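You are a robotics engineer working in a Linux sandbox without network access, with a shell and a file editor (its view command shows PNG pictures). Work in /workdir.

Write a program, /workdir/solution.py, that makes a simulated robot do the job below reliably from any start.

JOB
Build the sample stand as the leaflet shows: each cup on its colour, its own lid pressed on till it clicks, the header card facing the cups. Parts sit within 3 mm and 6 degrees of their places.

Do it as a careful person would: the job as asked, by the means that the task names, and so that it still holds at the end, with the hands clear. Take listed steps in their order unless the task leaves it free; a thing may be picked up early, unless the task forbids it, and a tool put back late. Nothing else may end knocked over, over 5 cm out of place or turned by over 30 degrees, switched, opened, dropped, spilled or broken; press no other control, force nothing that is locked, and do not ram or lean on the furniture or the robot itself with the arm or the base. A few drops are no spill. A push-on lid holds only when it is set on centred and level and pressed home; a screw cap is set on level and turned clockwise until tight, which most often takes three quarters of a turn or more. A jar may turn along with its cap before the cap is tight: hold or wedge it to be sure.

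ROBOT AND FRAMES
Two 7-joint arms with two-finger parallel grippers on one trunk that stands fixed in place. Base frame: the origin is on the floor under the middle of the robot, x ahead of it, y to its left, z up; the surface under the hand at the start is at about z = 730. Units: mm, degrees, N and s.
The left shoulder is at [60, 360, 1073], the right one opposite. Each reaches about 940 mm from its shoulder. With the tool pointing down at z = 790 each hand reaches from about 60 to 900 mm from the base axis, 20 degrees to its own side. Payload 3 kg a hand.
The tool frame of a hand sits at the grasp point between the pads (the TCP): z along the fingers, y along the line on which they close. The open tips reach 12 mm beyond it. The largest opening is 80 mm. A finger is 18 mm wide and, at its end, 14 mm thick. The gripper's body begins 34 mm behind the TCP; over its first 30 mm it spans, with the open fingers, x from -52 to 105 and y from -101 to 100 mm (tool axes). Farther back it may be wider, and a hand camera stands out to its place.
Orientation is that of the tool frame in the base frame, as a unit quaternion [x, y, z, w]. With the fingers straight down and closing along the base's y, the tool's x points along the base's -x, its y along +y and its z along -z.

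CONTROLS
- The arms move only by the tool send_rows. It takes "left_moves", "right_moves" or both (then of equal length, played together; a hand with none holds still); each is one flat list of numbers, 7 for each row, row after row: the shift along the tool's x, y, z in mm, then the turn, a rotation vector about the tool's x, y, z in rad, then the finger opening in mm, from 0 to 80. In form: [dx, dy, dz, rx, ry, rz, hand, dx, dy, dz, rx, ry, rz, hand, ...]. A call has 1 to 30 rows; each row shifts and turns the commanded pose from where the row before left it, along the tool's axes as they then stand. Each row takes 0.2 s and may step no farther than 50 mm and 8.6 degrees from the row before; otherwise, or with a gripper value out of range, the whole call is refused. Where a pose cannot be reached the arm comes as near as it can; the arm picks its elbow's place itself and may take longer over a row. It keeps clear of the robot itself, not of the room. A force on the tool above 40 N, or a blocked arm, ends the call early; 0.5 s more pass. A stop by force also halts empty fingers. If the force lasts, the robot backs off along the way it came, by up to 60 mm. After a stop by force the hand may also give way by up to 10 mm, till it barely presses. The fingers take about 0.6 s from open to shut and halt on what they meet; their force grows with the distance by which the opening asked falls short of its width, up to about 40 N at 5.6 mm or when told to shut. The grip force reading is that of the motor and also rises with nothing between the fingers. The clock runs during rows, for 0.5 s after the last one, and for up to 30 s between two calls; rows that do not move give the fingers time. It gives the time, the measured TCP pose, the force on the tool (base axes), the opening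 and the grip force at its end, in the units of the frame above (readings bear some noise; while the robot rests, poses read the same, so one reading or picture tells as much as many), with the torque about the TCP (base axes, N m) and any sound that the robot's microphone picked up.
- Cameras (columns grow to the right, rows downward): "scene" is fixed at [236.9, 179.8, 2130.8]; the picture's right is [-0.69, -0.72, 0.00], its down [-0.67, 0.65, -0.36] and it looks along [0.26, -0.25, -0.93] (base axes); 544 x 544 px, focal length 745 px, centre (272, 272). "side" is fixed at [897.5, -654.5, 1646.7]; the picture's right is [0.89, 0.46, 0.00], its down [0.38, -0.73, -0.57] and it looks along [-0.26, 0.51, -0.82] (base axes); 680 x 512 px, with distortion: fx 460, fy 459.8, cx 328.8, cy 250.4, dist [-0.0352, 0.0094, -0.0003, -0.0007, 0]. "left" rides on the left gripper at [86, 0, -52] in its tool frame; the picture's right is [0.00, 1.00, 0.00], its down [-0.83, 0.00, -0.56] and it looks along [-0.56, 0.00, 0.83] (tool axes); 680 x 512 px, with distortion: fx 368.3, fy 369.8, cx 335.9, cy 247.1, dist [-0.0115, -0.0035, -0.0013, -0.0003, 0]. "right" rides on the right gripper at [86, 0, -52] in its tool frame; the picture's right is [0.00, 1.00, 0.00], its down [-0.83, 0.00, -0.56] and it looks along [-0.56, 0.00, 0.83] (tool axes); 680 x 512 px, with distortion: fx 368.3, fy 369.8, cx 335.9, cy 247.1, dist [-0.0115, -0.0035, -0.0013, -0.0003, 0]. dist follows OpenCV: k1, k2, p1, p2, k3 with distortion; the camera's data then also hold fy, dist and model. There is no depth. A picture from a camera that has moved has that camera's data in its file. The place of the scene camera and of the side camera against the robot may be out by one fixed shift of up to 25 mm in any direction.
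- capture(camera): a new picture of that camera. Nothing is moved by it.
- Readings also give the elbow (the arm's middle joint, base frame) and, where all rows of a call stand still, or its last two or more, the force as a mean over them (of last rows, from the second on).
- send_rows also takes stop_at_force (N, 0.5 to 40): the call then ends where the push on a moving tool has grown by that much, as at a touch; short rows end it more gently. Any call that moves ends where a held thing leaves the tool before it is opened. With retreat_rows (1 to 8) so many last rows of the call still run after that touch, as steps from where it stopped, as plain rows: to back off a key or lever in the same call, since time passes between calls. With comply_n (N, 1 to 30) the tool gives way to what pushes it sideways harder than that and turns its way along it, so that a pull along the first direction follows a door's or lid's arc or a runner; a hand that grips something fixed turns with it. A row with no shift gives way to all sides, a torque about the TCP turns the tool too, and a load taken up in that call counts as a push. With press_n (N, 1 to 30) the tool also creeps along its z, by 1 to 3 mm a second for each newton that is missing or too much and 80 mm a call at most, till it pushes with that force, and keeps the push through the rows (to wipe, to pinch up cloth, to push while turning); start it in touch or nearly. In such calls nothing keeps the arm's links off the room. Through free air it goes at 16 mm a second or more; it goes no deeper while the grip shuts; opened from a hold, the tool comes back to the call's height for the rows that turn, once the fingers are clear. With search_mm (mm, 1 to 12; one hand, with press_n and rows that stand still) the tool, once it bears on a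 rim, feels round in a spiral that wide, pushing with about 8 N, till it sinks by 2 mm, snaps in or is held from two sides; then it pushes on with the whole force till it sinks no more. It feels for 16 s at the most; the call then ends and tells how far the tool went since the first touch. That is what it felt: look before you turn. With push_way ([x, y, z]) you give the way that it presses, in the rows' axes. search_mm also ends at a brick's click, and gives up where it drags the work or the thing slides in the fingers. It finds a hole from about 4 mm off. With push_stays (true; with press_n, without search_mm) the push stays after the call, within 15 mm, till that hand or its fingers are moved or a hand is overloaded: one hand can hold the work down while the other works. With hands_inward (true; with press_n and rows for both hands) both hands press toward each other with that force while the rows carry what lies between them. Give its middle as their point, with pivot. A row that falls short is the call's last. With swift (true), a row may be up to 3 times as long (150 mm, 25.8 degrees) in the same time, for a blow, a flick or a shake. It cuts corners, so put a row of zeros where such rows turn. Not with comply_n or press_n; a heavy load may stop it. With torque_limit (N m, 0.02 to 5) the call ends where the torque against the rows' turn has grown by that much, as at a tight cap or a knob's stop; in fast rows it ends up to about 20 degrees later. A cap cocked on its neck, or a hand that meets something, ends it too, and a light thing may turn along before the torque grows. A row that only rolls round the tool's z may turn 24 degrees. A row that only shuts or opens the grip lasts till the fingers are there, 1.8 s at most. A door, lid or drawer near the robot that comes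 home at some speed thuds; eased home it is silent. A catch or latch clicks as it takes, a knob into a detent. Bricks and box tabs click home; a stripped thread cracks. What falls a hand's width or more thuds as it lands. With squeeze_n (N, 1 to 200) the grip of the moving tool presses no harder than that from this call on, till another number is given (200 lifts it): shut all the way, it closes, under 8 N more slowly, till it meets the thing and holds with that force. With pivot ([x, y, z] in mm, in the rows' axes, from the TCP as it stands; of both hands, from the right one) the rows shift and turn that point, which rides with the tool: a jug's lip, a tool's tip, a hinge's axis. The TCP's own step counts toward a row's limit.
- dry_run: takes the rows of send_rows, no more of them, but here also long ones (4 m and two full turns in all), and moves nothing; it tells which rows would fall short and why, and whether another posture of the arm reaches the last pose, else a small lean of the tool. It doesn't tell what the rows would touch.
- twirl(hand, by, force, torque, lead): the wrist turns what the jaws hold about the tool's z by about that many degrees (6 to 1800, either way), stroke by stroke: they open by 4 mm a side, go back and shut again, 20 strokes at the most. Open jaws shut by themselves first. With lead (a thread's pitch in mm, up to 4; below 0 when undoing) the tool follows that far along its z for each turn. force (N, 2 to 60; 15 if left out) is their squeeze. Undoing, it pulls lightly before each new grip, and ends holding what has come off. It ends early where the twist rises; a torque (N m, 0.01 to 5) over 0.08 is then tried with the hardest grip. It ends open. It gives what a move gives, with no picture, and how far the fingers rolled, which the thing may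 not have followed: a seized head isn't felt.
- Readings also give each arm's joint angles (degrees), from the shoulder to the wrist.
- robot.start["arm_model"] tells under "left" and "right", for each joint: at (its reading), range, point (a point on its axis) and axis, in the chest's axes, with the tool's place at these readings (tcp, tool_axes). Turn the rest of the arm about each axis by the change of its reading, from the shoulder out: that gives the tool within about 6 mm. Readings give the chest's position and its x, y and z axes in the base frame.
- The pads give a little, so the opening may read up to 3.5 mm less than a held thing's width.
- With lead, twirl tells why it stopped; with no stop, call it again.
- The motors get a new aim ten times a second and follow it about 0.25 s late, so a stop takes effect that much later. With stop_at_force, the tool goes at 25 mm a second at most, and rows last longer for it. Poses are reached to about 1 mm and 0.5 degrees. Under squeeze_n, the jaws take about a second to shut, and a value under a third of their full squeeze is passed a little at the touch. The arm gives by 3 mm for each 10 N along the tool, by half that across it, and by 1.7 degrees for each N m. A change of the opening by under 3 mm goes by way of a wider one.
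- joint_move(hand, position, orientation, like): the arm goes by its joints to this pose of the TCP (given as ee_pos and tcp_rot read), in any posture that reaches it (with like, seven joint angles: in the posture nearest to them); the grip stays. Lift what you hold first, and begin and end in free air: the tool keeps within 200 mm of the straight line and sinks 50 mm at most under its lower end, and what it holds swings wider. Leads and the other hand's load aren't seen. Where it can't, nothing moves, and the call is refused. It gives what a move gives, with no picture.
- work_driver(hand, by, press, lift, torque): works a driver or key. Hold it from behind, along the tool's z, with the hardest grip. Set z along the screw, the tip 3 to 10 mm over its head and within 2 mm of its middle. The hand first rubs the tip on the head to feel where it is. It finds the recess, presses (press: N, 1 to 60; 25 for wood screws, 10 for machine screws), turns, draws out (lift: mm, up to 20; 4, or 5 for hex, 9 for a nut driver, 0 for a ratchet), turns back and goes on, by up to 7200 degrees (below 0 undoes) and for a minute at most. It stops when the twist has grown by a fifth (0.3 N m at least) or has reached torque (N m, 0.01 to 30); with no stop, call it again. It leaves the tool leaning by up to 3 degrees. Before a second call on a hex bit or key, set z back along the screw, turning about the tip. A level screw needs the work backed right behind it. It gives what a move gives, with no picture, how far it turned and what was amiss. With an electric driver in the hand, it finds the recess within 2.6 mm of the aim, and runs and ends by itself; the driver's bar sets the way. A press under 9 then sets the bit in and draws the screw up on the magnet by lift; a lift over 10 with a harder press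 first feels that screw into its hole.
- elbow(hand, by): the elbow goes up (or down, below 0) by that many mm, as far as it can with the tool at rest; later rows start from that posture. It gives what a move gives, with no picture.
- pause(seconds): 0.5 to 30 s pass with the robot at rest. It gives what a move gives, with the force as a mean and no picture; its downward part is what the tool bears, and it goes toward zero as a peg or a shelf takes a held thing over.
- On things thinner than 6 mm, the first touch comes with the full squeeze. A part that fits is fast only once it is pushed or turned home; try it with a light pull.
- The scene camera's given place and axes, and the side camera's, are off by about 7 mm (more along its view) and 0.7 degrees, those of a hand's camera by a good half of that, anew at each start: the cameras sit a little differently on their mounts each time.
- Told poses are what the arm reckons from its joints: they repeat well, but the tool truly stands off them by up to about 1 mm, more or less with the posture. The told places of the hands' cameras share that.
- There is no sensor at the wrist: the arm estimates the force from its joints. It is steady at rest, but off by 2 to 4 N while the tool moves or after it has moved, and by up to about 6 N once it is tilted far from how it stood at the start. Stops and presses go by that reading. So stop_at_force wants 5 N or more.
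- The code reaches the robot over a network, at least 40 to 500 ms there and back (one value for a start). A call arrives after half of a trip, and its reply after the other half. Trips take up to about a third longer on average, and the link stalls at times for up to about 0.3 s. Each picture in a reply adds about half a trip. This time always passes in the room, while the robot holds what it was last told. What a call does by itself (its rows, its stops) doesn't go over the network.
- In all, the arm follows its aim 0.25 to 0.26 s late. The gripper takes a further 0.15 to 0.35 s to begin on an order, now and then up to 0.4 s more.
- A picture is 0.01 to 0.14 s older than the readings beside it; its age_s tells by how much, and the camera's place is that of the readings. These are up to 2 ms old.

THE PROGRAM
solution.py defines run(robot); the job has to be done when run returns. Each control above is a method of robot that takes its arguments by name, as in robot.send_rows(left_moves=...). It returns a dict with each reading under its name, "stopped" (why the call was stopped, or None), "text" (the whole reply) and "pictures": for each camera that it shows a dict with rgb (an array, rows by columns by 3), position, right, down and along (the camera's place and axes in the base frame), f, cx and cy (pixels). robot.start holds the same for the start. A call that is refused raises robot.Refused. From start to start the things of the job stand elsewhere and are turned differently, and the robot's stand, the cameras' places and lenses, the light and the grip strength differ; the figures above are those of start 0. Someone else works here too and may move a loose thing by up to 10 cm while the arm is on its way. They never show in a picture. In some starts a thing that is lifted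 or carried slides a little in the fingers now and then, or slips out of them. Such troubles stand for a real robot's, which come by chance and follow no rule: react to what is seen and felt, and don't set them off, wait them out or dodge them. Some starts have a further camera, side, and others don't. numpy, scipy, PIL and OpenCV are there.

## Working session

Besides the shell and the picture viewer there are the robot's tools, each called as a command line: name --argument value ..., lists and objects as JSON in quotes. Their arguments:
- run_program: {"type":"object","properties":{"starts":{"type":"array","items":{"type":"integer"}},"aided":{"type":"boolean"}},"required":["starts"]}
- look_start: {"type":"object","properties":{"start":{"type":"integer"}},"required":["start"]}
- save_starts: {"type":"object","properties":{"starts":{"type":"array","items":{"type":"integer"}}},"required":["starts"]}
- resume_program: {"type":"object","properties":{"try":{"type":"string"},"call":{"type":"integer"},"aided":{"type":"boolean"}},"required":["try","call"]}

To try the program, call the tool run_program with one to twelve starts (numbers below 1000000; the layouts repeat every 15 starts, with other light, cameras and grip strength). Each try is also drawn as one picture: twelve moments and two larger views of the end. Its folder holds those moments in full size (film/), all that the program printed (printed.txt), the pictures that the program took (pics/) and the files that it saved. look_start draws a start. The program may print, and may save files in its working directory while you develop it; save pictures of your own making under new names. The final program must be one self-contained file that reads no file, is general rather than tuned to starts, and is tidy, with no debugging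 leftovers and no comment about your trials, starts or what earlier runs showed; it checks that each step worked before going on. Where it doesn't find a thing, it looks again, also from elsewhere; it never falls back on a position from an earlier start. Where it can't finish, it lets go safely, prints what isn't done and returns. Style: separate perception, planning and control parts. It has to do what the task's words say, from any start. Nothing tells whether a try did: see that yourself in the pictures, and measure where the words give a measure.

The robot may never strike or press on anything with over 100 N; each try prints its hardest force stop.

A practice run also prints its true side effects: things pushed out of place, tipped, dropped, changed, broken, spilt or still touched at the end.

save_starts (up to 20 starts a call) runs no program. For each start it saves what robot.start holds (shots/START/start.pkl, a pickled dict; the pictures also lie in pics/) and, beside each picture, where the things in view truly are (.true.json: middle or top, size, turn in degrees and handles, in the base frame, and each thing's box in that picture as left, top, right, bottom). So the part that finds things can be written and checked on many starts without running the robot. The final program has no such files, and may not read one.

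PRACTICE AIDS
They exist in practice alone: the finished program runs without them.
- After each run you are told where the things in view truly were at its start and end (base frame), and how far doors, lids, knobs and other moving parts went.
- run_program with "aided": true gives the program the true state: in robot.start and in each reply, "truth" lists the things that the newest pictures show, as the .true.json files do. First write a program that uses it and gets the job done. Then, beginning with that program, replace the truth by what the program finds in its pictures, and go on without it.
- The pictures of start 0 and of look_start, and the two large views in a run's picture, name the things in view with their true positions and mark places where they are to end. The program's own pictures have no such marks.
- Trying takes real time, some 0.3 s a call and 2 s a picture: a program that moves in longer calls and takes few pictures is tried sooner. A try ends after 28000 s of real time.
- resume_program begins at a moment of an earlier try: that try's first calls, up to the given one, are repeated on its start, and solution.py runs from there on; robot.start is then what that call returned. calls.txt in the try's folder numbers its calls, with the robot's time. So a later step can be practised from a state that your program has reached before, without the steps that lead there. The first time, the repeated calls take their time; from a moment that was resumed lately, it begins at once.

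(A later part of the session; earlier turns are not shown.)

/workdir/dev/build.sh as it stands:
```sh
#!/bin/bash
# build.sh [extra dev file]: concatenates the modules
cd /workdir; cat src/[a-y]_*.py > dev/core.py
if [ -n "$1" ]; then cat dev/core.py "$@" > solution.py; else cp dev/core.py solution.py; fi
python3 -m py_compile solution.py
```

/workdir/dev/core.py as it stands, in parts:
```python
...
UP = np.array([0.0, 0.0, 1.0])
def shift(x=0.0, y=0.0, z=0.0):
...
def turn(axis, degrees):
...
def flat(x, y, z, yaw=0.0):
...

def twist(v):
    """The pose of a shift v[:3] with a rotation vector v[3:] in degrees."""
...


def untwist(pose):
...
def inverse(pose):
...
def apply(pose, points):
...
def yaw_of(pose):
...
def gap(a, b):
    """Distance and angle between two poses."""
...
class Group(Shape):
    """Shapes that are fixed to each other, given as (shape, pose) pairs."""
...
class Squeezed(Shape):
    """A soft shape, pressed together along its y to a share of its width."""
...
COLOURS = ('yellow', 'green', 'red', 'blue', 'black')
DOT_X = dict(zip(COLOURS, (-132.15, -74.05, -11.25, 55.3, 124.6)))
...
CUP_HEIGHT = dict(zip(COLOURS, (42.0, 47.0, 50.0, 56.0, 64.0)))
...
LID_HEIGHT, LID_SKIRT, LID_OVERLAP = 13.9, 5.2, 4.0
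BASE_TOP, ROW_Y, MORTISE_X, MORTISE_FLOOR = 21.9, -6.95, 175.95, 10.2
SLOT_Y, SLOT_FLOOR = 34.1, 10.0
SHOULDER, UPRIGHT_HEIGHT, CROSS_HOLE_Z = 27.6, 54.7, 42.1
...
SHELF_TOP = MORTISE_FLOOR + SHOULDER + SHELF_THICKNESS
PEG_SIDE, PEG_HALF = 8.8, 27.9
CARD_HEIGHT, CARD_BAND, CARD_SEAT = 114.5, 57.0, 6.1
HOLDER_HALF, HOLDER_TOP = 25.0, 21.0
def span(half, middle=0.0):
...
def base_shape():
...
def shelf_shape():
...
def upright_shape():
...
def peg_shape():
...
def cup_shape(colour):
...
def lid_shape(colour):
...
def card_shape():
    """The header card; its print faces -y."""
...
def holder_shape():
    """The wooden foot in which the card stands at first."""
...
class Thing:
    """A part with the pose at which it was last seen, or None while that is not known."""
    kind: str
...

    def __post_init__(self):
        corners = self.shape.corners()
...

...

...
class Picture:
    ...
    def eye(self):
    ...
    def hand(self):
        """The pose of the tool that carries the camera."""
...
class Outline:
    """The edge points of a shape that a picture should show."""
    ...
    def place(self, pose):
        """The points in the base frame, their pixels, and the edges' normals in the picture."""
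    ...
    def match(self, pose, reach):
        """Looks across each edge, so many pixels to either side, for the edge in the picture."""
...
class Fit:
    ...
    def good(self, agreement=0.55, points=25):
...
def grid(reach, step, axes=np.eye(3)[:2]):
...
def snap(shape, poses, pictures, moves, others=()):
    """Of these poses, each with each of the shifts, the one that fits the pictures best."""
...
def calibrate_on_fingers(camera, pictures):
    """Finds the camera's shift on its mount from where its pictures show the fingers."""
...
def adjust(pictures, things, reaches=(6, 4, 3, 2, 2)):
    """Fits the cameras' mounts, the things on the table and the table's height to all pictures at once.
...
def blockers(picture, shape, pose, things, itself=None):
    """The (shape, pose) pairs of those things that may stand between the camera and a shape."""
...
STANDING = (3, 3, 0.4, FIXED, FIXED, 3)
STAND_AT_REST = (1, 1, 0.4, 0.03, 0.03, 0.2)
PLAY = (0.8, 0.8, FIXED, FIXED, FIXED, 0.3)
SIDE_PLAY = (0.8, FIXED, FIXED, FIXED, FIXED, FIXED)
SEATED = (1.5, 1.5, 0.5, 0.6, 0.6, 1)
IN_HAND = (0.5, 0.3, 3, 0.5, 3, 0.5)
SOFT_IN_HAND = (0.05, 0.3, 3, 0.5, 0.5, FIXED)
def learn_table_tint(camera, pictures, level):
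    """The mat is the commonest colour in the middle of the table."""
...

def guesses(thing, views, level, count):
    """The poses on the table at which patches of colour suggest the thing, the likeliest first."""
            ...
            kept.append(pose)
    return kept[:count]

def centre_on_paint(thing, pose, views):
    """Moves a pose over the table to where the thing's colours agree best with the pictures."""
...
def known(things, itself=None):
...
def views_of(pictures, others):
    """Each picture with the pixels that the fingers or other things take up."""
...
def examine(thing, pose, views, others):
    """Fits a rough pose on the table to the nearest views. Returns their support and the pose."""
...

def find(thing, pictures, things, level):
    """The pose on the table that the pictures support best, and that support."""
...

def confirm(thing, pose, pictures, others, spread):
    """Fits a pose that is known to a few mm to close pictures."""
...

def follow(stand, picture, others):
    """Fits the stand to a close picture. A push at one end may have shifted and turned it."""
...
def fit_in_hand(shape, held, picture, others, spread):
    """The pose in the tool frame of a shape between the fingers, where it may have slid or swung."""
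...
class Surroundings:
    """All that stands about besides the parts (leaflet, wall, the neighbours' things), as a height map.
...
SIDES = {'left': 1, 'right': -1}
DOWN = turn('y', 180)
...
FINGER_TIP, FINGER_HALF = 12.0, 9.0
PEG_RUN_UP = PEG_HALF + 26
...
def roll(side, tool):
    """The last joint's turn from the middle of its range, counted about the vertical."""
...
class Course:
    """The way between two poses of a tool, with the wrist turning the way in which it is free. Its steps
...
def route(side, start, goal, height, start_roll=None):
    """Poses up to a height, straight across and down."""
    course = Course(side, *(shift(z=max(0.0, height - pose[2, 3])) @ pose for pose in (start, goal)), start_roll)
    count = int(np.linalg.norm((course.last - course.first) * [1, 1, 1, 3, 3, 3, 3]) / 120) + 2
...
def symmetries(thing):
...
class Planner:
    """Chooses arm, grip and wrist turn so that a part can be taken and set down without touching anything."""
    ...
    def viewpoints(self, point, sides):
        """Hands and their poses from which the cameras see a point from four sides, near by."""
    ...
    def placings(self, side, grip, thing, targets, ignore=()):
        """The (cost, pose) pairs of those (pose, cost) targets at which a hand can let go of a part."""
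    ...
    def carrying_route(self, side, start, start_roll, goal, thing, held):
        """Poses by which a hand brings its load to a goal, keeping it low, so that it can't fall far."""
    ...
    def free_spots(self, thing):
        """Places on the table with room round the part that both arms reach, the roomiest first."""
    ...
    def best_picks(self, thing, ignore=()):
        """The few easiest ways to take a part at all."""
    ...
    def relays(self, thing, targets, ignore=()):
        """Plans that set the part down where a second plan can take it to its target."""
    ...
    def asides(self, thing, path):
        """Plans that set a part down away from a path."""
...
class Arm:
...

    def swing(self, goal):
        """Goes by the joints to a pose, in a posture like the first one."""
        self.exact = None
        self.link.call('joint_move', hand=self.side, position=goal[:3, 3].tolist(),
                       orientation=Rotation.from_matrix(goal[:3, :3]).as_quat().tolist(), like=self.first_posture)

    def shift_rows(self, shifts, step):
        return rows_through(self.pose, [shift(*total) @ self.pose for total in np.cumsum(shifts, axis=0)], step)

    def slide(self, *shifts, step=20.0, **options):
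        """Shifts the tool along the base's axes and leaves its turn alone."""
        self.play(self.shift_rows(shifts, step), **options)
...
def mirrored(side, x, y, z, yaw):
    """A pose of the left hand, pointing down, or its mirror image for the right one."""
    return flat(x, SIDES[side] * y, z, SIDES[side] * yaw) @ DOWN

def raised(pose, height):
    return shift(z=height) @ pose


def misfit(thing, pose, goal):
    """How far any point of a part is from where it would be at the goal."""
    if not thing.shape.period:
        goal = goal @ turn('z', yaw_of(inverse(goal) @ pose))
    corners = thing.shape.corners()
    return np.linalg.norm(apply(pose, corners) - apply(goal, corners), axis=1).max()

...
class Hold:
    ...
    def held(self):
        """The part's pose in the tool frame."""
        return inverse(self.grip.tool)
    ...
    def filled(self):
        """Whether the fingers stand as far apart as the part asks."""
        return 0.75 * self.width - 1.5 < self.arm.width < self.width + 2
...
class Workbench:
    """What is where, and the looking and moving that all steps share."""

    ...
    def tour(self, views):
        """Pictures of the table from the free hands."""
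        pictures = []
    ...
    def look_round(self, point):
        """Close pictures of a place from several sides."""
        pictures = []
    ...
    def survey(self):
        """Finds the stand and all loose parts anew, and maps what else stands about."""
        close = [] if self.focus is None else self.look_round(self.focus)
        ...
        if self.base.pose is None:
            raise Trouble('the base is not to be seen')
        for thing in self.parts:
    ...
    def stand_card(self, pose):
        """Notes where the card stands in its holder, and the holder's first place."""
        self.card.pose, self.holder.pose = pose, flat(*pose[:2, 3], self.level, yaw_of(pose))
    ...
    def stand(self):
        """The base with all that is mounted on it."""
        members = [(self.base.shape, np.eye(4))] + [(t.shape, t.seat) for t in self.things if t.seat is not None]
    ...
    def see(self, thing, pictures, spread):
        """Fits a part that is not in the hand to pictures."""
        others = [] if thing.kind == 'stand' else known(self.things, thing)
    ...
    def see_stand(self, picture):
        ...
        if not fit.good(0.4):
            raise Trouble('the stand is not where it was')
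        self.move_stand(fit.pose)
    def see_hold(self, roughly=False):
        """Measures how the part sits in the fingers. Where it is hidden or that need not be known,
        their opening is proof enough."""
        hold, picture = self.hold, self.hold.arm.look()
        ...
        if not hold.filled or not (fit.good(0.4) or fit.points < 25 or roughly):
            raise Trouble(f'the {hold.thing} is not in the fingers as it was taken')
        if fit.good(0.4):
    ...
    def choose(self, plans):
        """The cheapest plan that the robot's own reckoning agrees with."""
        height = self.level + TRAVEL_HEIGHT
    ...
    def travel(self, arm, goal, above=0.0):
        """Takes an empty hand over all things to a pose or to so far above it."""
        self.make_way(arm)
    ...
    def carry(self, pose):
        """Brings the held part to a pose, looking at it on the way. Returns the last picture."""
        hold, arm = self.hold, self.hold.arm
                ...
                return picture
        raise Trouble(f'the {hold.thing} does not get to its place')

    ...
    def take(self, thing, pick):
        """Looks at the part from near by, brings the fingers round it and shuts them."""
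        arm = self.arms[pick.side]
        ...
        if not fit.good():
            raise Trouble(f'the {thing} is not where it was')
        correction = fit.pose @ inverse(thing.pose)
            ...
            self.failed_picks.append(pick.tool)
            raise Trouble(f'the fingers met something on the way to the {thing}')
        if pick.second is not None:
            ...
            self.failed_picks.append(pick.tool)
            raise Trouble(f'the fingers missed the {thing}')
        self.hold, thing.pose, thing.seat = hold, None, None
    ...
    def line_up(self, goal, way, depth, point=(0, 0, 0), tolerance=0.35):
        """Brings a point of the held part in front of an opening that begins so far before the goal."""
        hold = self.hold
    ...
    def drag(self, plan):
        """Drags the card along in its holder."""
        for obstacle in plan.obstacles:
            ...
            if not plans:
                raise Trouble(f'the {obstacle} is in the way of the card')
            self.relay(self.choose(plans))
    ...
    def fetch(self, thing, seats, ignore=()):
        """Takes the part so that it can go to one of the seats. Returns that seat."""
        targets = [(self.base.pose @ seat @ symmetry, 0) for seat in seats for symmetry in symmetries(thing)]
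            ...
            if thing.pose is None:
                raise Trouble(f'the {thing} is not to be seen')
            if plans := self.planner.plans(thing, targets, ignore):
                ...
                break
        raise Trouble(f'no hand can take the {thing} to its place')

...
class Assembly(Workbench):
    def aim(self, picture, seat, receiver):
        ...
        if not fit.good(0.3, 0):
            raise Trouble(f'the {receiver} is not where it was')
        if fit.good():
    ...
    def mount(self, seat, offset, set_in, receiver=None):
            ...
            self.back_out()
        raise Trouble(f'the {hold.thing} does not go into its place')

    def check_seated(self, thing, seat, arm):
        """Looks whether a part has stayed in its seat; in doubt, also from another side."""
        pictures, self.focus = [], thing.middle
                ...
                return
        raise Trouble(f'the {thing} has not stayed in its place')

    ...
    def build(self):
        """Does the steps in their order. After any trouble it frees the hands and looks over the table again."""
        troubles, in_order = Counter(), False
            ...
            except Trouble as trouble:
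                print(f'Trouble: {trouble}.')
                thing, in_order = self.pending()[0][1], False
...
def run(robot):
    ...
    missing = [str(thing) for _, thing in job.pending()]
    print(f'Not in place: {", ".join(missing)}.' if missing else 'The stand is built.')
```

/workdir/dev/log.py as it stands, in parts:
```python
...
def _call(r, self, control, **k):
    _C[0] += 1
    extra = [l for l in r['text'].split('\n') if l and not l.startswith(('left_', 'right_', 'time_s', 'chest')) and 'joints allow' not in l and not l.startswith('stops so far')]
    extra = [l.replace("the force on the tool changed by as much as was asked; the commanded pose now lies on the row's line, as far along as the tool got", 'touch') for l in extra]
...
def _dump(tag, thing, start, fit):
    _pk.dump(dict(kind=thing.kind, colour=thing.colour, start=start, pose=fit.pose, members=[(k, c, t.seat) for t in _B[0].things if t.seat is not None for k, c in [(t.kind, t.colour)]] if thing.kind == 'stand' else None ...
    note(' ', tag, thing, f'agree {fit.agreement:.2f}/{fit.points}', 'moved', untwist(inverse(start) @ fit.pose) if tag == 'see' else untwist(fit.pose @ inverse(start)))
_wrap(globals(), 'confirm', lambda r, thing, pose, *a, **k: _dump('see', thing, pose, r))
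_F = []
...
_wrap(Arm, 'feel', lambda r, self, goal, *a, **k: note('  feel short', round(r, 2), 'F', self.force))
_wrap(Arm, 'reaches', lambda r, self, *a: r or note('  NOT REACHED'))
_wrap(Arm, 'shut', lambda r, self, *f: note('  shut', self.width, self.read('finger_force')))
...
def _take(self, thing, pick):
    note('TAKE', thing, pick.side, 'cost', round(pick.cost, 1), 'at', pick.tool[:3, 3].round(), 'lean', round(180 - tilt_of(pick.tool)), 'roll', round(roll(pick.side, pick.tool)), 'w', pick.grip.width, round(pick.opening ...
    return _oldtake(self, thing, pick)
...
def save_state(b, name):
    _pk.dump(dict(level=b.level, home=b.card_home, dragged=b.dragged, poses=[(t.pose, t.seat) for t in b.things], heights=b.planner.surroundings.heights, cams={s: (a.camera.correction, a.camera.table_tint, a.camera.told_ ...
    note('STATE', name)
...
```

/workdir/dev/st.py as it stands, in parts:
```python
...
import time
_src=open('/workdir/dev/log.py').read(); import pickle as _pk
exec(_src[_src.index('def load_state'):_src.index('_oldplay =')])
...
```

```bash
cd /workdir; cat > src/g_job.py <<'EOF'


# ======================================================================================
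# The job: keeping track of the parts, and taking and setting them down
# ======================================================================================

TABLE, TRAVEL_HEIGHT, SWING_HEIGHT = 730.0, 215.0, 250.0
PARKING = (400, 520, 1020, 0)
SURVEY = ((400, 400, 1000, 0), (400, 110, 1000, 0), (650, 110, 1000, 0), (650, 400, 1000, 0),
          (810, 430, 1040, -90), (560, 300, 960, -90), (660, 170, 980, -165))
SECOND_LOOK = ((420, 300, 960, -165), (560, 420, 960, -165), (720, 300, 1000, 0), (520, 250, 960, 45),
               (720, 150, 1000, -90))
SQUEEZES = {'upright': 30, 'shelf': 200, 'peg': 20, 'cup': 3, 'lid': 20, 'card': 30}
CUP_DENT = 5.0
PROBES = 0.7 * np.array([(0, 0, 0), (0, 0, 0), (0, 1, 1), (0, -1, -1), (1, 0, 0), (-1, 0, 0)])


def mirrored(side, x, y, z, yaw):
    """A pose of the left hand, pointing down, or its mirror image for the right one."""
    return flat(x, SIDES[side] * y, z, SIDES[side] * yaw) @ DOWN


def misfit(thing, pose, goal):
    """How far any point of a part is from where it would be at the goal."""
    if not thing.shape.period:
        goal = goal @ turn('z', yaw_of(inverse(goal) @ pose))
    corners = thing.shape.corners()
    return np.linalg.norm(apply(pose, corners) - apply(goal, corners), axis=1).max()


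@dataclass
class Hold:
    """A part between an arm's fingers, the grip as it is by now, and the spot from which the part came."""
    arm: Arm
    thing: Thing
    grip: Grip
    origin: np.ndarray

    @property
    def held(self):
        """The part's pose in the tool frame."""
        return inverse(self.grip.tool)

    @property
    def pose(self):
        return self.arm.pose @ self.held

    @property
    def soft(self):
        return self.thing.kind == 'cup'

    @property
    def shape(self):
        if self.soft:
            return Squeezed(self.thing.shape, min(1.0, (self.arm.width + 0.3) / self.grip.width))
        return self.thing.shape

    @property
    def filled(self):
        """Whether the fingers stand as far apart as the part asks."""
        return 0.75 * self.grip.width - 1.5 < self.arm.width < self.grip.width + 2

    def tool_for(self, pose):
        return pose @ self.grip.tool

    def lag(self, goal, way):
        """How far the part still is from a pose, along a direction."""
        return (goal - self.pose)[:3, 3] @ way


class Workbench:
    """What is where, and the looking and moving that all steps share."""

    def __init__(self, robot):
        self.link = Link(robot)
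        self.arms = {side: Arm(self.link, side) for side in SIDES}
        self.base, self.shelf = Thing('base', base_shape()), Thing('shelf', shelf_shape())
        self.card, self.holder = Thing('card', card_shape()), Thing('holder', holder_shape())
        self.uprights = [Thing('upright', upright_shape()) for _ in range(2)]
        self.pegs = [Thing('peg', peg_shape()) for _ in range(2)]
        self.cups = [Thing('cup', cup_shape(colour), colour) for colour in COLOURS]
        self.lids = [Thing('lid', lid_shape(colour), colour) for colour in COLOURS]
        self.parts = [self.base, self.shelf, self.card, *self.cups, *self.uprights, *self.lids, *self.pegs]
        self.things = [*self.parts, self.holder]
        self.level, self.planner, self.hold = TABLE, None, None
        self.card_home, self.dragged = None, False
        self.failed_picks, self.focus = [], None

    def free_arms(self):
        return [arm for arm in self.arms.values() if self.hold is None or arm is not self.hold.arm]

    def loose(self):
        """The parts that are neither mounted nor held."""
        held = self.hold and self.hold.thing
        return [thing for thing in self.parts if thing.seat is None and thing not in (self.base, held)]

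    def stand(self):
        """The base with all that is mounted on it."""
        members = [(self.base.shape, np.eye(4))] + [(t.shape, t.seat) for t in self.parts if t.seat is not None]
        return Thing('stand', Group(members), pose=self.base.pose)

    def move_stand(self, pose):
        self.base.pose = pose
        for thing in self.parts:
            if thing.seat is not None:
                thing.pose = pose @ thing.seat

    def stand_card(self, pose):
        """Notes where the card stands in its holder, and the holder's first place."""
        self.card.pose, self.holder.pose = pose, flat(*pose[:2, 3], self.level, yaw_of(pose))
        if self.card_home is None:
            self.card_home = pose

    # ---- seeing ----

    def tour(self, views):
        """Pictures of the table from the free hands."""
        pictures = []
        for arm in self.free_arms():
            own, arm.opening = [], 80.0
            for view in views:
                self.travel(arm, mirrored(arm.side, *view))
                own.append(arm.look())
            if arm.camera.table_tint is None:
                calibrate_on_fingers(arm.camera, own[:3])
                learn_table_tint(arm.camera, own, self.level)
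            pictures += own
        return pictures

    def look_round(self, point):
        """Close pictures of a place from several sides."""
        pictures = []
        for side, tool in self.planner.viewpoints(point, [arm.side for arm in self.free_arms()]):
            self.arms[side].opening = 80.0
            self.travel(self.arms[side], tool)
            pictures.append(self.arms[side].look())
        return pictures

    def survey(self):
        """Finds the stand and all loose parts anew, and maps what else stands about."""
        close = [] if self.focus is None else self.look_round(self.focus)
        hints = {thing: thing.pose for thing in self.loose()}
        for thing in hints:
            thing.pose = None
        pictures = list(close)
        for views in (SURVEY, SECOND_LOOK):
            pictures += self.tour(views)
            self.find_stand(pictures)
            for thing, hint in hints.items():
                if thing.pose is None and not self.find_at_seat(thing, close):
                    self.find_on_table(thing, pictures, hint)
            if all(thing.pose is not None for thing in [self.base, *hints]):
                break
        if self.base.pose is None:
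            raise Trouble('the base is not to be seen')
        for thing in self.parts:
            if thing.seat is not None and not self.see(thing, pictures, SEATED).good(0.45):
                self.find_on_table(thing, pictures)
        if self.planner is None:
            self.level += adjust(pictures, [thing for thing in self.things if thing.pose is not None])
        self.planner = Planner(self.things, Surroundings(pictures, self.things, self.level), self.level,
                               self.failed_picks)

    def find_stand(self, pictures):
        stand = self.stand()
        backing, stand.pose = find(stand, pictures, [], self.level, stand.pose)
        if backing > 0.3:
            if self.planner is None:
                self.level += adjust(pictures, [stand], (10, 8, 6, 4, 3, 2))
            self.move_stand(stand.pose)

    def find_on_table(self, thing, pictures, hint=None):
        others = known(self.parts if thing is self.card else self.things, thing)
        backing, pose = find(thing, pictures, others, self.level, hint)
        if backing > (0.3 if thing.seat is None else 1.0):
            thing.pose, thing.seat, thing.tried_seat, thing.way_out = pose, None, None, None
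            if thing is self.card:
                self.stand_card(pose)

    def find_at_seat(self, thing, pictures):
        """Whether a part is at the seat to which it was brought, be it only half way in."""
        if thing.tried_seat is not None and thing.way_out is not None and pictures:
            goal = self.base.pose @ thing.tried_seat
            fit = fit_on_way(thing, goal, thing.way_out, pictures, known(self.things, thing))
            if fit.good():
                thing.pose = fit.pose
                if thing.kind != 'lid':
                    self.note_seated(thing, pictures)
        return thing.pose is not None

    def note_seated(self, thing, pictures):
        """Whether pictures show a part in the seat to which it was brought. If so, it counts as mounted."""
        goal, fit = self.base.pose @ thing.tried_seat, self.see(thing, pictures, SEATED)
        if not fit.good(0.45) or misfit(thing, fit.pose, goal) > 3:
            return False
        thing.pose = shift(*(apply(fit.pose, thing.centre) - apply(goal, thing.centre))[:2]) @ goal
        thing.pose = self.see(thing, pictures, PLAY).pose
        thing.seat = inverse(self.base.pose) @ thing.pose
        return True

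    def in_hand(self, picture):
        return [] if self.hold is None else [(self.hold.shape, picture.hand @ self.hold.held)]

    def see(self, thing, pictures, spread):
        """Fits a part that is not in the hand to pictures."""
        return confirm(thing, thing.pose, pictures, known(self.things, thing) + self.in_hand(pictures[0]), spread)

    def see_stand(self, picture):
        fit = follow(self.stand(), picture, known([*self.loose(), self.holder]) + self.in_hand(picture))
        if not fit.good(0.4):
            raise Trouble('the stand is not where it was')
        self.move_stand(fit.pose)

    def see_hold(self):
        """Measures how the part sits in the fingers. Where it is hidden or that need not be known,
        their opening is proof enough."""
        hold, picture = self.hold, self.hold.arm.look()
        others = blockers(picture, hold.thing.shape, hold.pose, self.things)
        fit = fit_in_hand(hold.shape, hold.held, picture, others, SOFT_IN_HAND if hold.soft else IN_HAND)
        if not hold.filled or not (fit.good(0.4) or fit.points < 25 or (hold.grip.rough and not hold.soft)):
            raise Trouble(f'the {hold.thing} is not in the fingers as it was taken')
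        if fit.good(0.4):
            hold.grip = replace(hold.grip, tool=inverse(fit.pose))
        return picture

    # ---- moving ----

    def make_way(self, arm):
        for other in self.arms.values():
            if other is not arm:
                self.park(other)

    def choose(self, plans):
        """The cheapest plan that the robot's own reckoning agrees with."""
        height = self.level + TRAVEL_HEIGHT
        for plan in plans[:6]:
            arm, tool = self.arms[plan.pick.side], plan.pick.tool
            self.make_way(arm)
            onward = route(arm.side, tool, plan.target @ plan.pick.grip.tool, height)
            if arm.reaches(arm.route(tool, height) + onward):
                return plan
        return plans[0]

    def go(self, arm, path, step=45.0):
        """Follows a path. If the joints would come to their ends on it, the arm swings over, high above all things."""
        if (arm.twisted and arm in self.free_arms()) or not arm.reaches(path):
            start, end = (at_least(pose, self.level + SWING_HEIGHT) for pose in (arm.pose, path[-1]))
            arm.slide((start - arm.pose)[:3, 3], step=step)
            if arm.swing(end):
                path = path[-1:]
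        arm.move(*path, step=step)

    def travel(self, arm, goal, above=0.0):
        """Takes an empty hand over all things to a pose or to so far above it."""
        self.make_way(arm)
        end = raised(goal, above)
        self.go(arm, [*arm.route(goal, max(end[2, 3], self.level + TRAVEL_HEIGHT))[:-1], end])

    def park(self, arm):
        goal = mirrored(arm.side, *PARKING)
        if gap(arm.pose, goal)[0] > 30:
            self.go(arm, arm.route(goal, self.level + TRAVEL_HEIGHT))

    def carry(self, pose):
        """Brings the held part to a pose, looking at it on the way. Returns the last picture."""
        hold, arm = self.hold, self.hold.arm
        self.make_way(arm)
        for _ in range(6):
            goal = hold.tool_for(pose)
            path = [goal]
            if np.linalg.norm((goal - arm.pose)[:2, 3]) > 15 or gap(goal, arm.pose)[1] > 10:
                path = self.planner.carrying_route(arm.side, arm.pose, arm.roll, goal, hold.thing, hold.held) + path
            near = len(path) < 17
            try:
                self.go(arm, path if near else path[:-9], step=30)
            except Slip:
                near = False
                arm.still(4)
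            picture = self.see_hold()
            if near:
                return picture
        raise Trouble(f'the {hold.thing} does not get to its place')

    # ---- taking and setting down ----

    def take(self, thing, pick):
        """Looks at the part from near by, brings the fingers round it and shuts them."""
        arm = self.arms[pick.side]
        arm.opening, self.focus = pick.opening, thing.middle
        self.travel(arm, pick.tool, 65)
        fit = self.see(thing, [arm.look()], STANDING)
        if not fit.good():
            raise Trouble(f'the {thing} is not where it was')
        correction = fit.pose @ inverse(thing.pose)
        tool, thing.pose = correction @ pick.tool, fit.pose
        clear = apply(thing.pose, thing.shape.corners())[:, 2].max() - tool[2, 3] + FINGER_TIP + 8
        arm.move(raised(tool, clear + 12), step=20)
        arm.settle(raised(tool, clear), 6 * UP, tolerance=0.8, tries=2)
        if arm.feel(UP * (tool - arm.pose)[2, 3], 7) > 2.5:
            self.failed_picks.append(pick.tool)
            raise Trouble(f'the fingers met something on the way to the {thing}')
        if pick.second is not None:
            arm.move(correction @ pick.second, step=3)
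        arm.shut(SQUEEZES[thing.kind], pick.grip.width - CUP_DENT if thing.kind == 'cup' else 0.0)
        x, _, z = (inverse(tool) @ arm.pose)[:3, 3] * (pick.second is None)
        hold = Hold(arm, thing, replace(pick.grip, tool=pick.grip.tool @ shift(x, 0, z)), thing.pose)
        if not hold.filled:
            self.failed_picks.append(pick.tool)
            raise Trouble(f'the fingers missed the {thing}')
        self.hold, thing.pose = hold, None

    def lift(self):
        hold = self.hold
        with suppress(Slip):
            if hold.thing.way_out is not None:
                self.back_out()
            else:
                hold.arm.slide(25 * hold.pose[:3, 2] if hold.thing is self.card else 15 * UP, step=8)
        self.see_hold()

    def let_go(self):
        hold, self.hold = self.hold, None
        hold.thing.pose = hold.pose
        hold.arm.open(hold.grip.width + 8)
        hold.arm.slide(20 * UP, step=8)
        hold.arm.slide(40 * UP)

    def line_up(self, goal, way, depth, point=(0, 0, 0), tolerance=0.35):
        """Brings a point of the held part in front of an opening that begins so far before the goal."""
        hold = self.hold
        hold.thing.way_out = -(depth + 6) * way
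        hold.arm.settle(shift(*-(depth + 3) * way) @ hold.tool_for(goal), -6 * way, apply(hold.held, point), tolerance)

    def plug_in(self, goal, depth):
        """Pushes the held part down into an opening."""
        hold = self.hold
        self.line_up(goal, -UP, depth)
        if hold.arm.feel((hold.lag(goal, -UP) + 2) * -UP) > 3.5:
            hold.arm.press(-UP, 8, 1.2)

    def back_out(self):
        """Draws the held part out of the opening into which it was going."""
        thing = self.hold.thing
        if thing.way_out is not None:
            self.hold.arm.slide(thing.way_out, step=6, comply_n=4)
            thing.way_out = None

    def set_down(self, pose):
        hold = self.hold
        self.carry(raised(pose, 25))
        hold.arm.feel((hold.lag(pose, -UP) - 0.5) * -UP, 5)
        self.let_go()
        hold.thing.pose = flat(*hold.thing.pose[:2, 3], pose[2, 3], yaw_of(hold.thing.pose))

    def return_card(self):
        """Sets the held card back in its holder."""
        hold, self.card.tried_seat = self.hold, None
        for probe in PROBES:
            picture = self.carry(raised(self.holder.pose, HOLDER_TOP + 15))
            self.holder.pose = self.see(self.holder, [picture], STANDING).pose
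            goal = raised(self.holder.pose, CARD_SEAT)
            self.plug_in(goal @ shift(*probe), HOLDER_TOP - CARD_SEAT)
            self.see_hold()
            if misfit(self.card, hold.pose, goal) < 6:
                self.card.way_out = None
                return self.let_go()
            self.back_out()
        raise Trouble('the card does not go into its holder')

    def put_away(self):
        """Sets the held part down where it came from or on a free spot."""
        hold = self.hold
        if hold.thing is self.card:
            return self.return_card()
        hold.grip = replace(hold.grip, run_up=0.0, rough=True)
        spots = self.planner.free_spots(hold.thing)[:8]
        if abs(hold.origin[2, 3] - self.level) < 2:
            spots.append(hold.origin)
        targets = [(spot @ symmetry, gap(spot, hold.pose)[0] / 100)
                   for spot in spots for symmetry in symmetries(hold.thing)]
        places = self.planner.placings(hold.arm.side, hold.grip, hold.thing, targets)
        if not places:
            raise Trouble(f'there is no room to set the {hold.thing} down')
        self.set_down(places[0][1])

    def relay(self, plan):
        self.take(plan.thing, plan.pick)
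        self.lift()
        self.set_down(plan.target)
        if plan.pick.grip.rough:
            self.find_on_table(plan.thing, self.look_round(plan.thing.middle), plan.thing.pose)

    def drag(self, plan):
        """Drags the card along in its holder."""
        for obstacle in plan.obstacles:
            plans = self.planner.asides(obstacle, [self.card.pose, *plan.path])
            if not plans:
                raise Trouble(f'the {obstacle} is in the way of the card')
            self.relay(self.choose(plans))
        self.take(self.card, plan.pick)
        self.see_hold()
        hold, self.dragged = self.hold, True
        try:
            hold.arm.move(*(raised(hold.tool_for(pose), 2.5) for pose in [hold.pose, *plan.path]), step=8)
            hold.arm.slide(-2 * UP)
        finally:
            self.let_go()
            self.stand_card(flat(*self.card.pose[:2, 3], self.level + CARD_SEAT, yaw_of(self.card.pose)))

    def fetch(self, thing, seats, ignore=()):
        """Takes the part so that it can go to one of the seats. Returns that seat."""
        targets = [(self.base.pose @ seat @ symmetry, 0) for seat in seats for symmetry in symmetries(thing)]
        for _ in range(6):
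            if self.hold is not None:
                if places := self.planner.placings(self.hold.arm.side, self.hold.grip, thing, targets, ignore):
                    return inverse(self.base.pose) @ places[0][1]
                self.put_away()
            if thing.pose is None:
                raise Trouble(f'the {thing} is not to be seen')
            if plans := self.planner.plans(thing, targets, ignore):
                self.take(thing, self.choose(plans).pick)
                self.lift()
                continue
            movable = [t for t in self.loose() if t.pose is not None and t not in (thing, self.card, self.shelf)]
            if plans := (self.planner.relays(thing, targets, ignore)
                         or self.planner.unblockings(thing, targets, ignore, movable)):
                self.relay(self.choose(plans))
            elif self.card.pose is not None and (plans := self.planner.clearings(thing, self.card, self.holder)):
                self.drag(self.choose(plans))
            else:
                break
        raise Trouble(f'no hand can take the {thing} to its place')

    def still_held(self):
        """Whether a part is still between the fingers. The grip for a cup stays open without it."""
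        hold = self.hold
        if hold is None:
            return False
        self.focus = apply(hold.pose, hold.thing.centre)
        hold.arm.still(4)
        if hold.filled and hold.soft:
            return fit_in_hand(hold.shape, hold.held, hold.arm.look(), (), SOFT_IN_HAND).good(0.35)
        return hold.filled

    def free_hands(self):
        """Puts away what a hand still holds, at worst just below it, and takes both hands off."""
        for _ in range(2):
            if self.still_held() and self.hold.thing.seat is None:
                with suppress(Trouble):
                    self.back_out()
                    self.put_away()
        if self.still_held():
            self.hold.arm.feel((self.level - self.hold.arm.pose[2, 3]) * UP)
            self.let_go()
        self.hold = None
        for arm in self.arms.values():
            arm.open(max(arm.opening, arm.width + 10))
            self.park(arm)
EOF
cat > src/h_steps.py <<'EOF'


# ======================================================================================
# The job: the leaflet's steps
# ======================================================================================

class Assembly(Workbench):

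    def aim(self, picture, seat, receiver):
        """Measures the stand, and then the part that offers the seat, which has some play. Returns the seat's pose."""
        self.see_stand(picture)
        goal = self.base.pose @ seat
        if receiver is not None:
            fit = self.see(receiver, [picture], SIDE_PLAY if receiver.kind == 'upright' else PLAY)
            if not fit.good(0.3, 0):
                raise Trouble(f'the {receiver} is not where it was')
            if fit.good():
                goal = fit.pose @ inverse(receiver.pose) @ goal
        return goal

    def insert(self, seat, offset, set_in, receiver):
        """Sets the held part in its seat from an offset and lets go. Where it stops short, it tries a little aside."""
        hold, self.hold.thing.tried_seat = self.hold, seat
        for probe in PROBES:
            goal = self.aim(self.carry(shift(*offset) @ self.base.pose @ seat), seat, receiver)
            set_in(goal @ shift(*probe))
            if hold.thing.seat is None:
                self.see_stand(self.see_hold())
            if hold.thing.seat is not None or misfit(hold.thing, hold.pose, self.base.pose @ seat) < 6:
                return self.let_go()
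            self.back_out()
        raise Trouble(f'the {hold.thing} does not go into its place')

    def check_seated(self, thing, arm):
        """Looks whether a part has stayed in its seat; in doubt, also from another side."""
        self.focus, pictures = thing.middle, [arm.look()]
        self.see_stand(pictures[0])
        if not self.note_seated(thing, pictures):
            high = raised(arm.pose, 40)
            arm.move(high, high @ turn('z', np.copysign(60, roll(arm.side, high))))
            if not self.note_seated(thing, [*pictures, arm.look()]):
                raise Trouble(f'the {thing} has not stayed in its place')

    def mount(self, seat, offset, set_in, receiver):
        hold = self.hold
        self.insert(seat, offset, set_in, receiver)
        self.check_seated(hold.thing, hold.arm)

    def plug(self, seat, depth, receiver, aside=0.0):
        offset = (depth + 15) * UP + aside * self.base.pose[:3, 1]
        self.mount(seat, offset, lambda goal: self.plug_in(goal, depth), receiver)

    @staticmethod
    def vacant(seats, things):
        return [seat for seat in seats if all(t.seat is None or gap(seat, t.seat)[0] > 50 for t in things)]

    def fit_upright(self, upright):
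        seats = [flat(x, ROW_Y, MORTISE_FLOOR) for x in span(MORTISE_X)]
        self.plug(self.fetch(upright, self.vacant(seats, self.uprights)), BASE_TOP - MORTISE_FLOOR, self.base)

    def fit_shelf(self, shelf):
        first, second = sorted((apply(t.seat, [0, 0, SHOULDER]) for t in self.uprights), key=lambda point: point[0])
        x, y, _ = second - first
        seat = flat(*(first + second)[:2] / 2, MORTISE_FLOOR + SHOULDER, np.degrees(np.arctan2(y, x)))
        self.plug(self.fetch(shelf, [seat], self.uprights), UPRIGHT_HEIGHT - SHOULDER, None)

    def fit_peg(self, peg):
        seats = [t.seat @ shift(z=CROSS_HOLE_Z - PEG_SIDE / 2) for t in self.uprights]
        seat = self.fetch(peg, self.vacant(seats, self.pegs), [self.shelf, *self.uprights])
        upright = min(self.uprights, key=lambda upright: gap(upright.seat, seat)[0])
        self.mount(seat, 8 * UP - PEG_RUN_UP * (self.base.pose @ seat)[:3, 1], self.push_peg, upright)

    def push_peg(self, goal):
        """Nothing stops a peg at its place, and the stand slides easily, so it goes by sight alone."""
        hold, way = self.hold, goal[:3, 1]
        self.line_up(goal, way, PEG_HALF + 11, (0, PEG_HALF, 0))
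        for _ in range(4):
            hold.arm.feel((hold.lag(goal, way) + 0.3) * way)
            self.see_stand(self.see_hold())
            goal = self.base.pose @ hold.thing.tried_seat
            if not 1.2 < abs(hold.lag(goal, way)) < PEG_HALF:
                break

    def place_cup(self, cup):
        seat = flat(*apply(self.shelf.seat, [DOT_X[cup.colour], 0, 0])[:2], BASE_TOP)
        self.mount(self.fetch(cup, [seat], [self.shelf]), (SHELF_TOP - BASE_TOP + 15) * UP, self.lower_cup, self.shelf)

    def lower_cup(self, goal):
        self.line_up(goal, -UP, SHELF_TOP - BASE_TOP, tolerance=0.6)
        self.hold.arm.feel(self.hold.lag(goal, -UP) * -UP)

    def fit_lid(self, lid):
        cup = self.cups[COLOURS.index(lid.colour)]
        seat = self.fetch(lid, [raised(cup.seat, CUP_HEIGHT[lid.colour] - LID_OVERLAP)], [cup])
        arm = self.hold.arm
        self.insert(seat, (LID_OVERLAP + 20) * UP, self.set_lid, cup)
        if lid.seat is None:
            self.press_home(lid, arm)
        self.check_seated(lid, arm)

    def set_lid(self, goal):
        self.line_up(goal, -UP, LID_OVERLAP)
        self.snap_on(self.hold.thing, self.hold.arm, [14])

    def snap_on(self, lid, arm, forces):
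        """Comes down on a lid's seat and presses ever harder. The lid counts as mounted once it is heard to snap."""
        snaps = self.link.snaps
        arm.feel(-10 * UP, 5, step=2)
        for force in forces:
            arm.press(-UP, force, 1.0)
            if self.link.snaps > snaps:
                lid.seat = lid.tried_seat
                break

    def press_home(self, lid, arm):
        """Presses with shut fingers on a lid that lies loose on its cup; from its rim they would slide off."""
        picture = arm.look()
        self.see_stand(picture)
        goal, fit = self.base.pose @ lid.tried_seat, self.see(lid, [picture], SEATED)
        if not fit.good(0.45) or misfit(lid, fit.pose, raised(goal, 2)) > 3.5:
            raise Trouble(f'the {lid} lies askew on its cup')
        arm.shut(20)
        arm.slide(apply(goal, [0, 0, LID_HEIGHT + FINGER_TIP + 7]) - arm.pose[:3, 3], step=10)
        self.snap_on(lid, arm, [20, 25, 30])
        arm.slide(50 * UP)
        arm.open(80)
        if lid.seat is None:
            raise Trouble(f'the {lid} does not snap on')

    def fit_card(self, card):
        if self.dragged and card.pose is not None and card.way_out is None:
            if plans := self.planner.drags(card, self.holder, [(self.card_home, 0)]):
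                self.drag(self.choose(plans))
                self.dragged = False
        seat = self.fetch(card, [shift(0, SLOT_Y, SLOT_FLOOR)], [self.holder])
        self.plug(seat, BASE_TOP - SLOT_FLOOR, self.base, 8.0)

    def steps(self):
        order = ((self.fit_upright, self.uprights), (self.fit_shelf, [self.shelf]), (self.fit_peg, self.pegs),
                 (self.place_cup, self.cups), (self.fit_lid, self.lids), (self.fit_card, [self.card]))
        return [(step, thing) for step, things in order for thing in things]

    def pending(self):
        return [(step, thing) for step, thing in self.steps() if thing.seat is None]

    def build(self):
        """Does the steps in their order. After any trouble it frees the hands and looks over the table again."""
        troubles, in_order = Counter(), False
        while pending := self.pending():
            step, thing = pending[0]
            try:
                if in_order:
                    step(thing)
                else:
                    self.free_hands()
                    self.survey()
                in_order = True
            except Trouble as trouble:
                print(f'Trouble: {trouble}.')
                in_order = False
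                troubles[thing] += 1
                if troubles[thing] > 5:
                    break


def run(robot):
    job = Assembly(robot)
    for action in (job.build, job.free_hands):
        try:
            action()
        except Exception as error:
            print(f'Stopped: {error!r}.')
    missing = [str(thing) for _, thing in job.pending()]
    print(f'Not in place: {", ".join(missing)}.' if missing else 'The stand is built.')
EOF
cd dev; python3 - <<'EOF'
from ed import *
sub('src/a_geom.py','def twist(v):','''def raised(pose, height):
    return shift(z=height) @ pose


def at_least(pose, z):
    """A pose, raised to a height if it lies lower."""
    return raised(pose, max(0.0, z - pose[2, 3]))


def twist(v):''')
sub('src/e_plan.py',"course = Course(side, *(shift(z=max(0.0, height - pose[2, 3])) @ pose for pose in (start, goal)), start_roll)","course = Course(side, at_least(start, height), at_least(goal, height), start_roll)")
between('src/b_parts.py','    """A part with the pose at which','    def __post_init__','''    """A part with the pose at which it was last seen, or None while that is not known. Its seat is its pose on
    the base once it is mounted. It was last brought to the tried seat; the way out is the shift that frees it there."""
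    kind: str
    shape: Shape
    colour: str = ''
    pose: np.ndarray = None
    seat: np.ndarray = None
    tried_seat: np.ndarray = None
    way_out: np.ndarray = None

''')
between('src/d_detect.py','def find(thing','def confirm','''def find(thing, pictures, others, level, hint=None):
    """The support of the pose on the table that the pictures bear out best, and that pose."""
    views = views_of(pictures, others)
    found = [(0.0, None) if hint is None else examine(thing, flat(*hint[:2, 3], level + thing.shape.stand, yaw_of(hint)),
                                                      views, others)]
    for count, pose in enumerate(guesses(thing, views, level + thing.shape.stand)[:14]):
        if count < 4 or max(backing for backing, _ in found) < 0.5:
            found.append(examine(thing, centre_on_paint(thing, pose, views), views, others))
    return max(found, key=lambda entry: entry[0])


''')
sub('src/d_detect.py','def guesses(thing, views, level, count):','def guesses(thing, views, level):')
sub('src/d_detect.py','    return kept[:count]','    return kept')
sub('src/d_detect.py','[:40]:','[:70]:')
sub('src/d_detect.py','def follow(stand','''def fit_on_way(thing, goal, way_out, pictures, others):
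    """Fits a part that is in its seat or somewhere on its way in."""
    stops = [shift(*share * way_out) @ goal for share in np.linspace(0, 1, 8)]
    start = snap(thing.shape, stops, pictures, grid(3, 0.75, np.eye(3)), others)
    return max((confirm(thing, pose, pictures, others, SEATED) for pose in (goal, start)), key=lambda fit: fit.agreement)


def follow(stand''')
between('src/f_control.py','    def swing(self','    def shift_rows','''    def swing(self, goal):
        """Goes by the joints to a pose, in a posture like the first one. Returns whether it could."""
        try:
            self.link.call('joint_move', hand=self.side, position=goal[:3, 3].tolist(), like=self.first_posture,
                           orientation=Rotation.from_matrix(goal[:3, :3]).as_quat().tolist())
        except Trouble:
            return False
        self.exact = None
        return True

''')
# dev log
sub('dev/log.py',"and 'joints allow' not in l and not l.startswith('stops so far')]","and 'joints allow' not in l and not l.startswith(('stops so far', 'hardest press'))]")
sub('dev/log.py',"_wrap(Arm, 'reaches', lambda r, self, *a: r or note('  NOT REACHED'))","_wrap(Arm, 'reaches', lambda r, self, *a: r or note('  NOT REACHED', self.side, self.read('joint angles')))\n_wrap(Arm, 'swing', lambda r, self, *a: note('  SWING', r, self.side, self.read('joint angles')))\n_wrap(globals(), 'follow', lambda r, thing, *a: _dump('follow', thing, thing.pose, r))\n_wrap(Workbench, 'back_out', lambda r, self: note('  BACK OUT', self.hold.thing))\n_wrap(Assembly, 'press_home', lambda r, self, lid, arm: note('  PRESSED HOME', lid))")
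sub('dev/log.py',"if tag == 'see' else","if tag != 'hand' else")
sub('dev/log.py',"_wrap(globals(), 'confirm', lambda r, thing, pose, *a, **k: _dump('see', thing, pose, r))","_wrap(globals(), 'confirm', lambda r, thing, pose, *a, **k: thing.kind == 'stand' or _dump('see', thing, pose, r))")
sub('dev/log.py',"'TIP' if pick.second is not None else '')","'TIP' if pick.second is not None else '', self.arms[pick.side].read('joint angles'))")
sub('dev/log.py',"poses=[(t.pose, t.seat) for t in b.things],","poses=[(t.pose, t.seat) for t in b.things], tried=[(t.tried_seat, t.way_out) for t in b.things],")
EOF
cat >> skip.py <<'EOF'
import traceback as _tb
_oldbuild = Assembly.build
def _build(self):
    try: _oldbuild(self)
    except Exception: note(_tb.format_exc()); raise
Assembly.build = _build
EOF
./build.sh dev/log.py dev/skip.py; python3 -m pyflakes core.py; cat t22.py; python3 t22.py
```

```text
from view import *
ims=[]
for s in (5,12,13,15,16,17,18,19,21,22,24,25):
    run=f'030_start{s}'; out=[]
    for side,n0 in (('left',1),('right',8)):
        ps=[loadpic(run,n) for n in range(n0,n0+7)]
        last=[p for p in (loadpic(run,n) for n in range(25,47)) if p.side==side]
        c=last[0].camera.correction if last else ps[-1].camera.correction
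        a=[]
        for p in ps:
            c0=p.camera.correction; p.camera.correction=c
            o=Outline(p,p.fingers,p.hand,own_fingers=True); a.append(o.match(p.hand,2).hit.mean())
        out.append(f'{side[0]} f{ps[0].focal[0]:.0f} {untwist(c).round(1)} fing {np.mean(a):.2f}')
        if s==24: ims+= [overlay(ps[1],[],1)]; p=ps[1]; o=Outline(p,p.fingers,p.hand,own_fingers=True); [cv2.circle(ims[-1],tuple(u.round().astype(int)),1,(255,0,0),-1) for u in o.place(p.hand)[1]]
    print(s,*out)
mosaic(ims,2,'/tmp/v.png')
5 l f368 [ 1.  -3.1  1.7 -0.2 -0.1 -0.2] fing 0.96 r f368 [ 1.7  3.9 -0.5 -0.4  0.6 -0.3] fing 0.73
12 l f368 [ 0.4 -2.6  1.7  0.2 -0.   0.3] fing 0.93 r f368 [-4.  -1.3 -0.1  0.   0.2 -0.3] fing 0.83
13 l f368 [-0.5  0.3  1.8  0.4 -0.2  0. ] fing 0.95 r f368 [-0.9 -1.4 -7.3  0.5  0.4  0.2] fing 0.85
15 l f368 [ 4.4 -0.2  3.9  0.   0.1 -0.2] fing 0.86 r f368 [ 2.8  5.5 -0.2  0.4 -0.  -0.1] fing 0.87
16 l f368 [ 0.9  0.6 -2.5 -0.3  0.4  0.4] fing 0.83 r f368 [-3.2  0.1  3.4 -0.1  0.2  0.1] fing 0.95
17 l f368 [-4.6  0.4 -5.6  0.   0.1  0.1] fing 0.93 r f368 [ 2.4  0.1  3.  -0.4 -0.  -0.1] fing 0.82
18 l f368 [-0.6  4.5  0.6 -0.1  0.1  0. ] fing 0.92 r f368 [ 0.4  0.8  1.9  0.  -0.1 -0.1] fing 0.95
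19 l f368 [-1.7 -2.  -7.4 -0.1  0.1  0.2] fing 0.91 r f368 [  1.1   1.6 -10.5  -0.1  -0.2   0.1] fing 0.79
21 l f368 [ 1.1  2.6 -0.  -0.3 -0.2  0.2] fing 0.92 r f368 [-0.7 -2.1 -1.2  0.  -0.2 -0.3] fing 0.82
22 l f368 [ 1.4 -0.5 -2.8 -0.1  0.2 -0. ] fing 0.85 r f368 [-1.3  1.9 -8.5 -0.1 -0.4  0.4] fing 0.82
24 l f368 [ 5.4 -0.6  5.2  0.2 -0.1  0. ] fing 0.90 r f368 [-1.5 -0.1 10.8 -0.1  0.1  0.3] fing 0.40
25 l f368 [ 0.8 -4.3  5.2 -0.1  0.2 -0.3] fing 0.86 r f368 [ 1.9  1.1  2.  -0.2  0.6 -0.3] fing 0.93
python3.13: No module named pyflakes
```

```bash
cd /workdir/dev; cat > t25.py <<'EOF'
from view import *
import time
for s,n0 in ((24,8),(24,1),(19,8),(5,8)):
    run=f'030_start{s}'; ps=[loadpic(run,n) for n in range(n0,n0+3)]; cam=ps[0].camera
    for p in ps: p.camera=cam
    t0=time.time(); calibrate_on_fingers(cam,ps)
    a=[Outline(p,p.fingers,p.hand,own_fingers=True).match(p.hand,2).hit.mean() for p in ps]
    print(s,untwist(cam.correction).round(1),np.round(a,2),round(time.time()-t0,1))
for run,n in (('030_start17',19),('030_start17',20),('030_start17',26),('030_start17',55),('030_start24',35),('030_start13',94),('030_start13',95)):
    f=glob.glob(f'/workdir/runs/{run}/f{n}_see_stand.pkl')
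    if not f: print('none',run,n); continue
    d=pickle.load(open(f[0],'rb')); p=loadpic(run,n)
    st=Thing('stand',Group([(base_shape(),np.eye(4))]+[(shape_of(k,c),q) for k,c,q in d['members']]),pose=d['start'])
    others=[(shape_of(e['kind'],e['colour']),p.hand@e['pose']) for e in (pickle.load(open(g,'rb')) for g in glob.glob(f'/workdir/runs/{run}/f{n}_hand_*.pkl'))]
    t0=time.time(); a=confirm(st,st.pose,[p],others,STAND_AT_REST); t1=time.time(); b=follow(st,p,others)
    print(run,n,round(a.agreement,2),untwist(inverse(st.pose)@a.pose),round(b.agreement,2),untwist(inverse(st.pose)@b.pose),round(t1-t0,1),round(time.time()-t1,1))
EOF
python3 t25.py
cat > t26.py <<'EOF'
from st import *
import glob
for path in sorted(glob.glob('/workdir/runs/030_*'))+sorted(glob.glob('/workdir/runs/02[5-9]_*')):
    sts=sorted(glob.glob(path+'/state_*.pkl'),key=lambda f:int(f.split('_')[-1][:-4]))
    for f in sts:
        b=bench(f[len('/workdir/runs/'):])
        if b.shelf.seat is not None: break
    else: continue
    out=[]
    for peg in b.pegs:
        if peg.pose is None or peg.seat is not None: out.append('-'); continue
        for u in b.uprights:
            seat=u.seat@shift(z=CROSS_HOLE_Z-4.4); targets=[(b.base.pose@seat@y,0) for y in symmetries(peg)]; ig=[b.shelf,*b.uprights]
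            ps=b.planner.plans(peg,targets,ig)
            if ps: out.append(f'{ps[0].pick.side[0]}{ps[0].cost:.1f}')
            else:
                ps=b.planner.relays(peg,targets,ig); out.append(f'relay{ps[0].cost:.1f}' if ps else 'NONE' if b.planner.best_picks(peg) else 'nopick')
    print(path.split('/')[-1],out,flush=True)
EOF
python3 t26.py
```

```text
24 [ 0.6  1.6 13.2  0.   0.   0. ] [0.71 0.76 0.7 ] 5.0
24 [ 5.2 -0.8  5.4  0.   0.   0. ] [0.94 0.96 0.87] 4.8
19 [  0.8   1.6 -10.4   0.    0.    0. ] [0.92 0.9  0.85] 4.3
5 [ 3.4  4.2 -1.   0.   0.   0. ] [0.65 0.71 0.61] 4.9
030_start17 19 0.69 [ 0.51 -2.79 -0.22 -0.   -0.    0.01] 0.99 [ 0.16 -2.08  0.04 -0.01  0.    0.93] 0.0 0.3
030_start17 20 0.57 [-0.15 -2.98  0.29  0.   -0.    0.2 ] 0.99 [-0.48 -1.46  0.32 -0.01  0.01  1.54] 0.0 0.4
030_start17 26 0.67 [-0.45  2.51 -0.3  -0.    0.01  0.34] 0.99 [-0.43  1.88 -0.27  0.    0.    0.92] 0.1 0.3
030_start17 55 0.19 [-2.05  2.52 -0.09 -0.    0.    0.03] 0.94 [-2.56 -1.34 -0.11 -0.   -0.    1.75] 0.0 0.2
030_start24 35 0.19 [ 0.27 -2.42 -0.05 -0.   -0.    0.01] 0.25 [  0.5  -20.82  -0.22  -0.    -0.     4.15] 0.0 0.5
030_start13 94 0.45 [-0.01 -0.22  0.07 -0.    0.   -0.21] 0.45 [-0.01 -0.22  0.07 -0.    0.   -0.21] 0.1 0.6
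030_start13 95 0.36 [ 0.12 -0.17  0.25 -0.    0.   -0.02] 0.36 [ 0.12 -0.17  0.25 -0.    0.   -0.02] 0.1 0.7
030_start12 ['r6.0', 'r5.2', 'l6.4', 'l7.0']
030_start13 ['r5.4', 'r4.9', 'r9.8', 'r9.3']
030_start15 ['r0.2', 'r0.1', 'r2.7', 'r2.5']
030_start16 ['relay9.1', 'relay7.6', 'relay11.0', 'relay9.6']
030_start17 ['l1.3', 'r0.1', 'l3.1', 'r3.5']
030_start18 ['r0.8', 'r0.0', 'r0.8', 'r0.0']
030_start19 ['nopick', 'nopick', '-']
030_start21 ['r1.0', 'r0.2', 'nopick', 'nopick']
030_start22 ['l0.9', 'r0.3', 'nopick', 'nopick']
030_start24 ['l8.8', 'r8.5', 'r10.3', 'r6.1']
030_start25 ['r4.7', 'r5.7', 'l0.8', 'l0.0']
030_start5 ['relay5.7', 'relay4.7', 'relay8.0', 'relay6.8']
027_start12 ['r6.0', 'r5.2', 'l6.3', 'l7.0']
027_start13 ['r5.4', 'r4.9', 'r9.8', 'r9.3']
027_start19 ['nopick', 'nopick', 'nopick', 'nopick']
027_start22 ['l0.9', 'r0.3', 'nopick', 'nopick']
```

```bash
cd /workdir; dev/build.sh dev/log.py dev/skip.py && echo built; wc -l solution.py
```

```text
built
2464 solution.py
```

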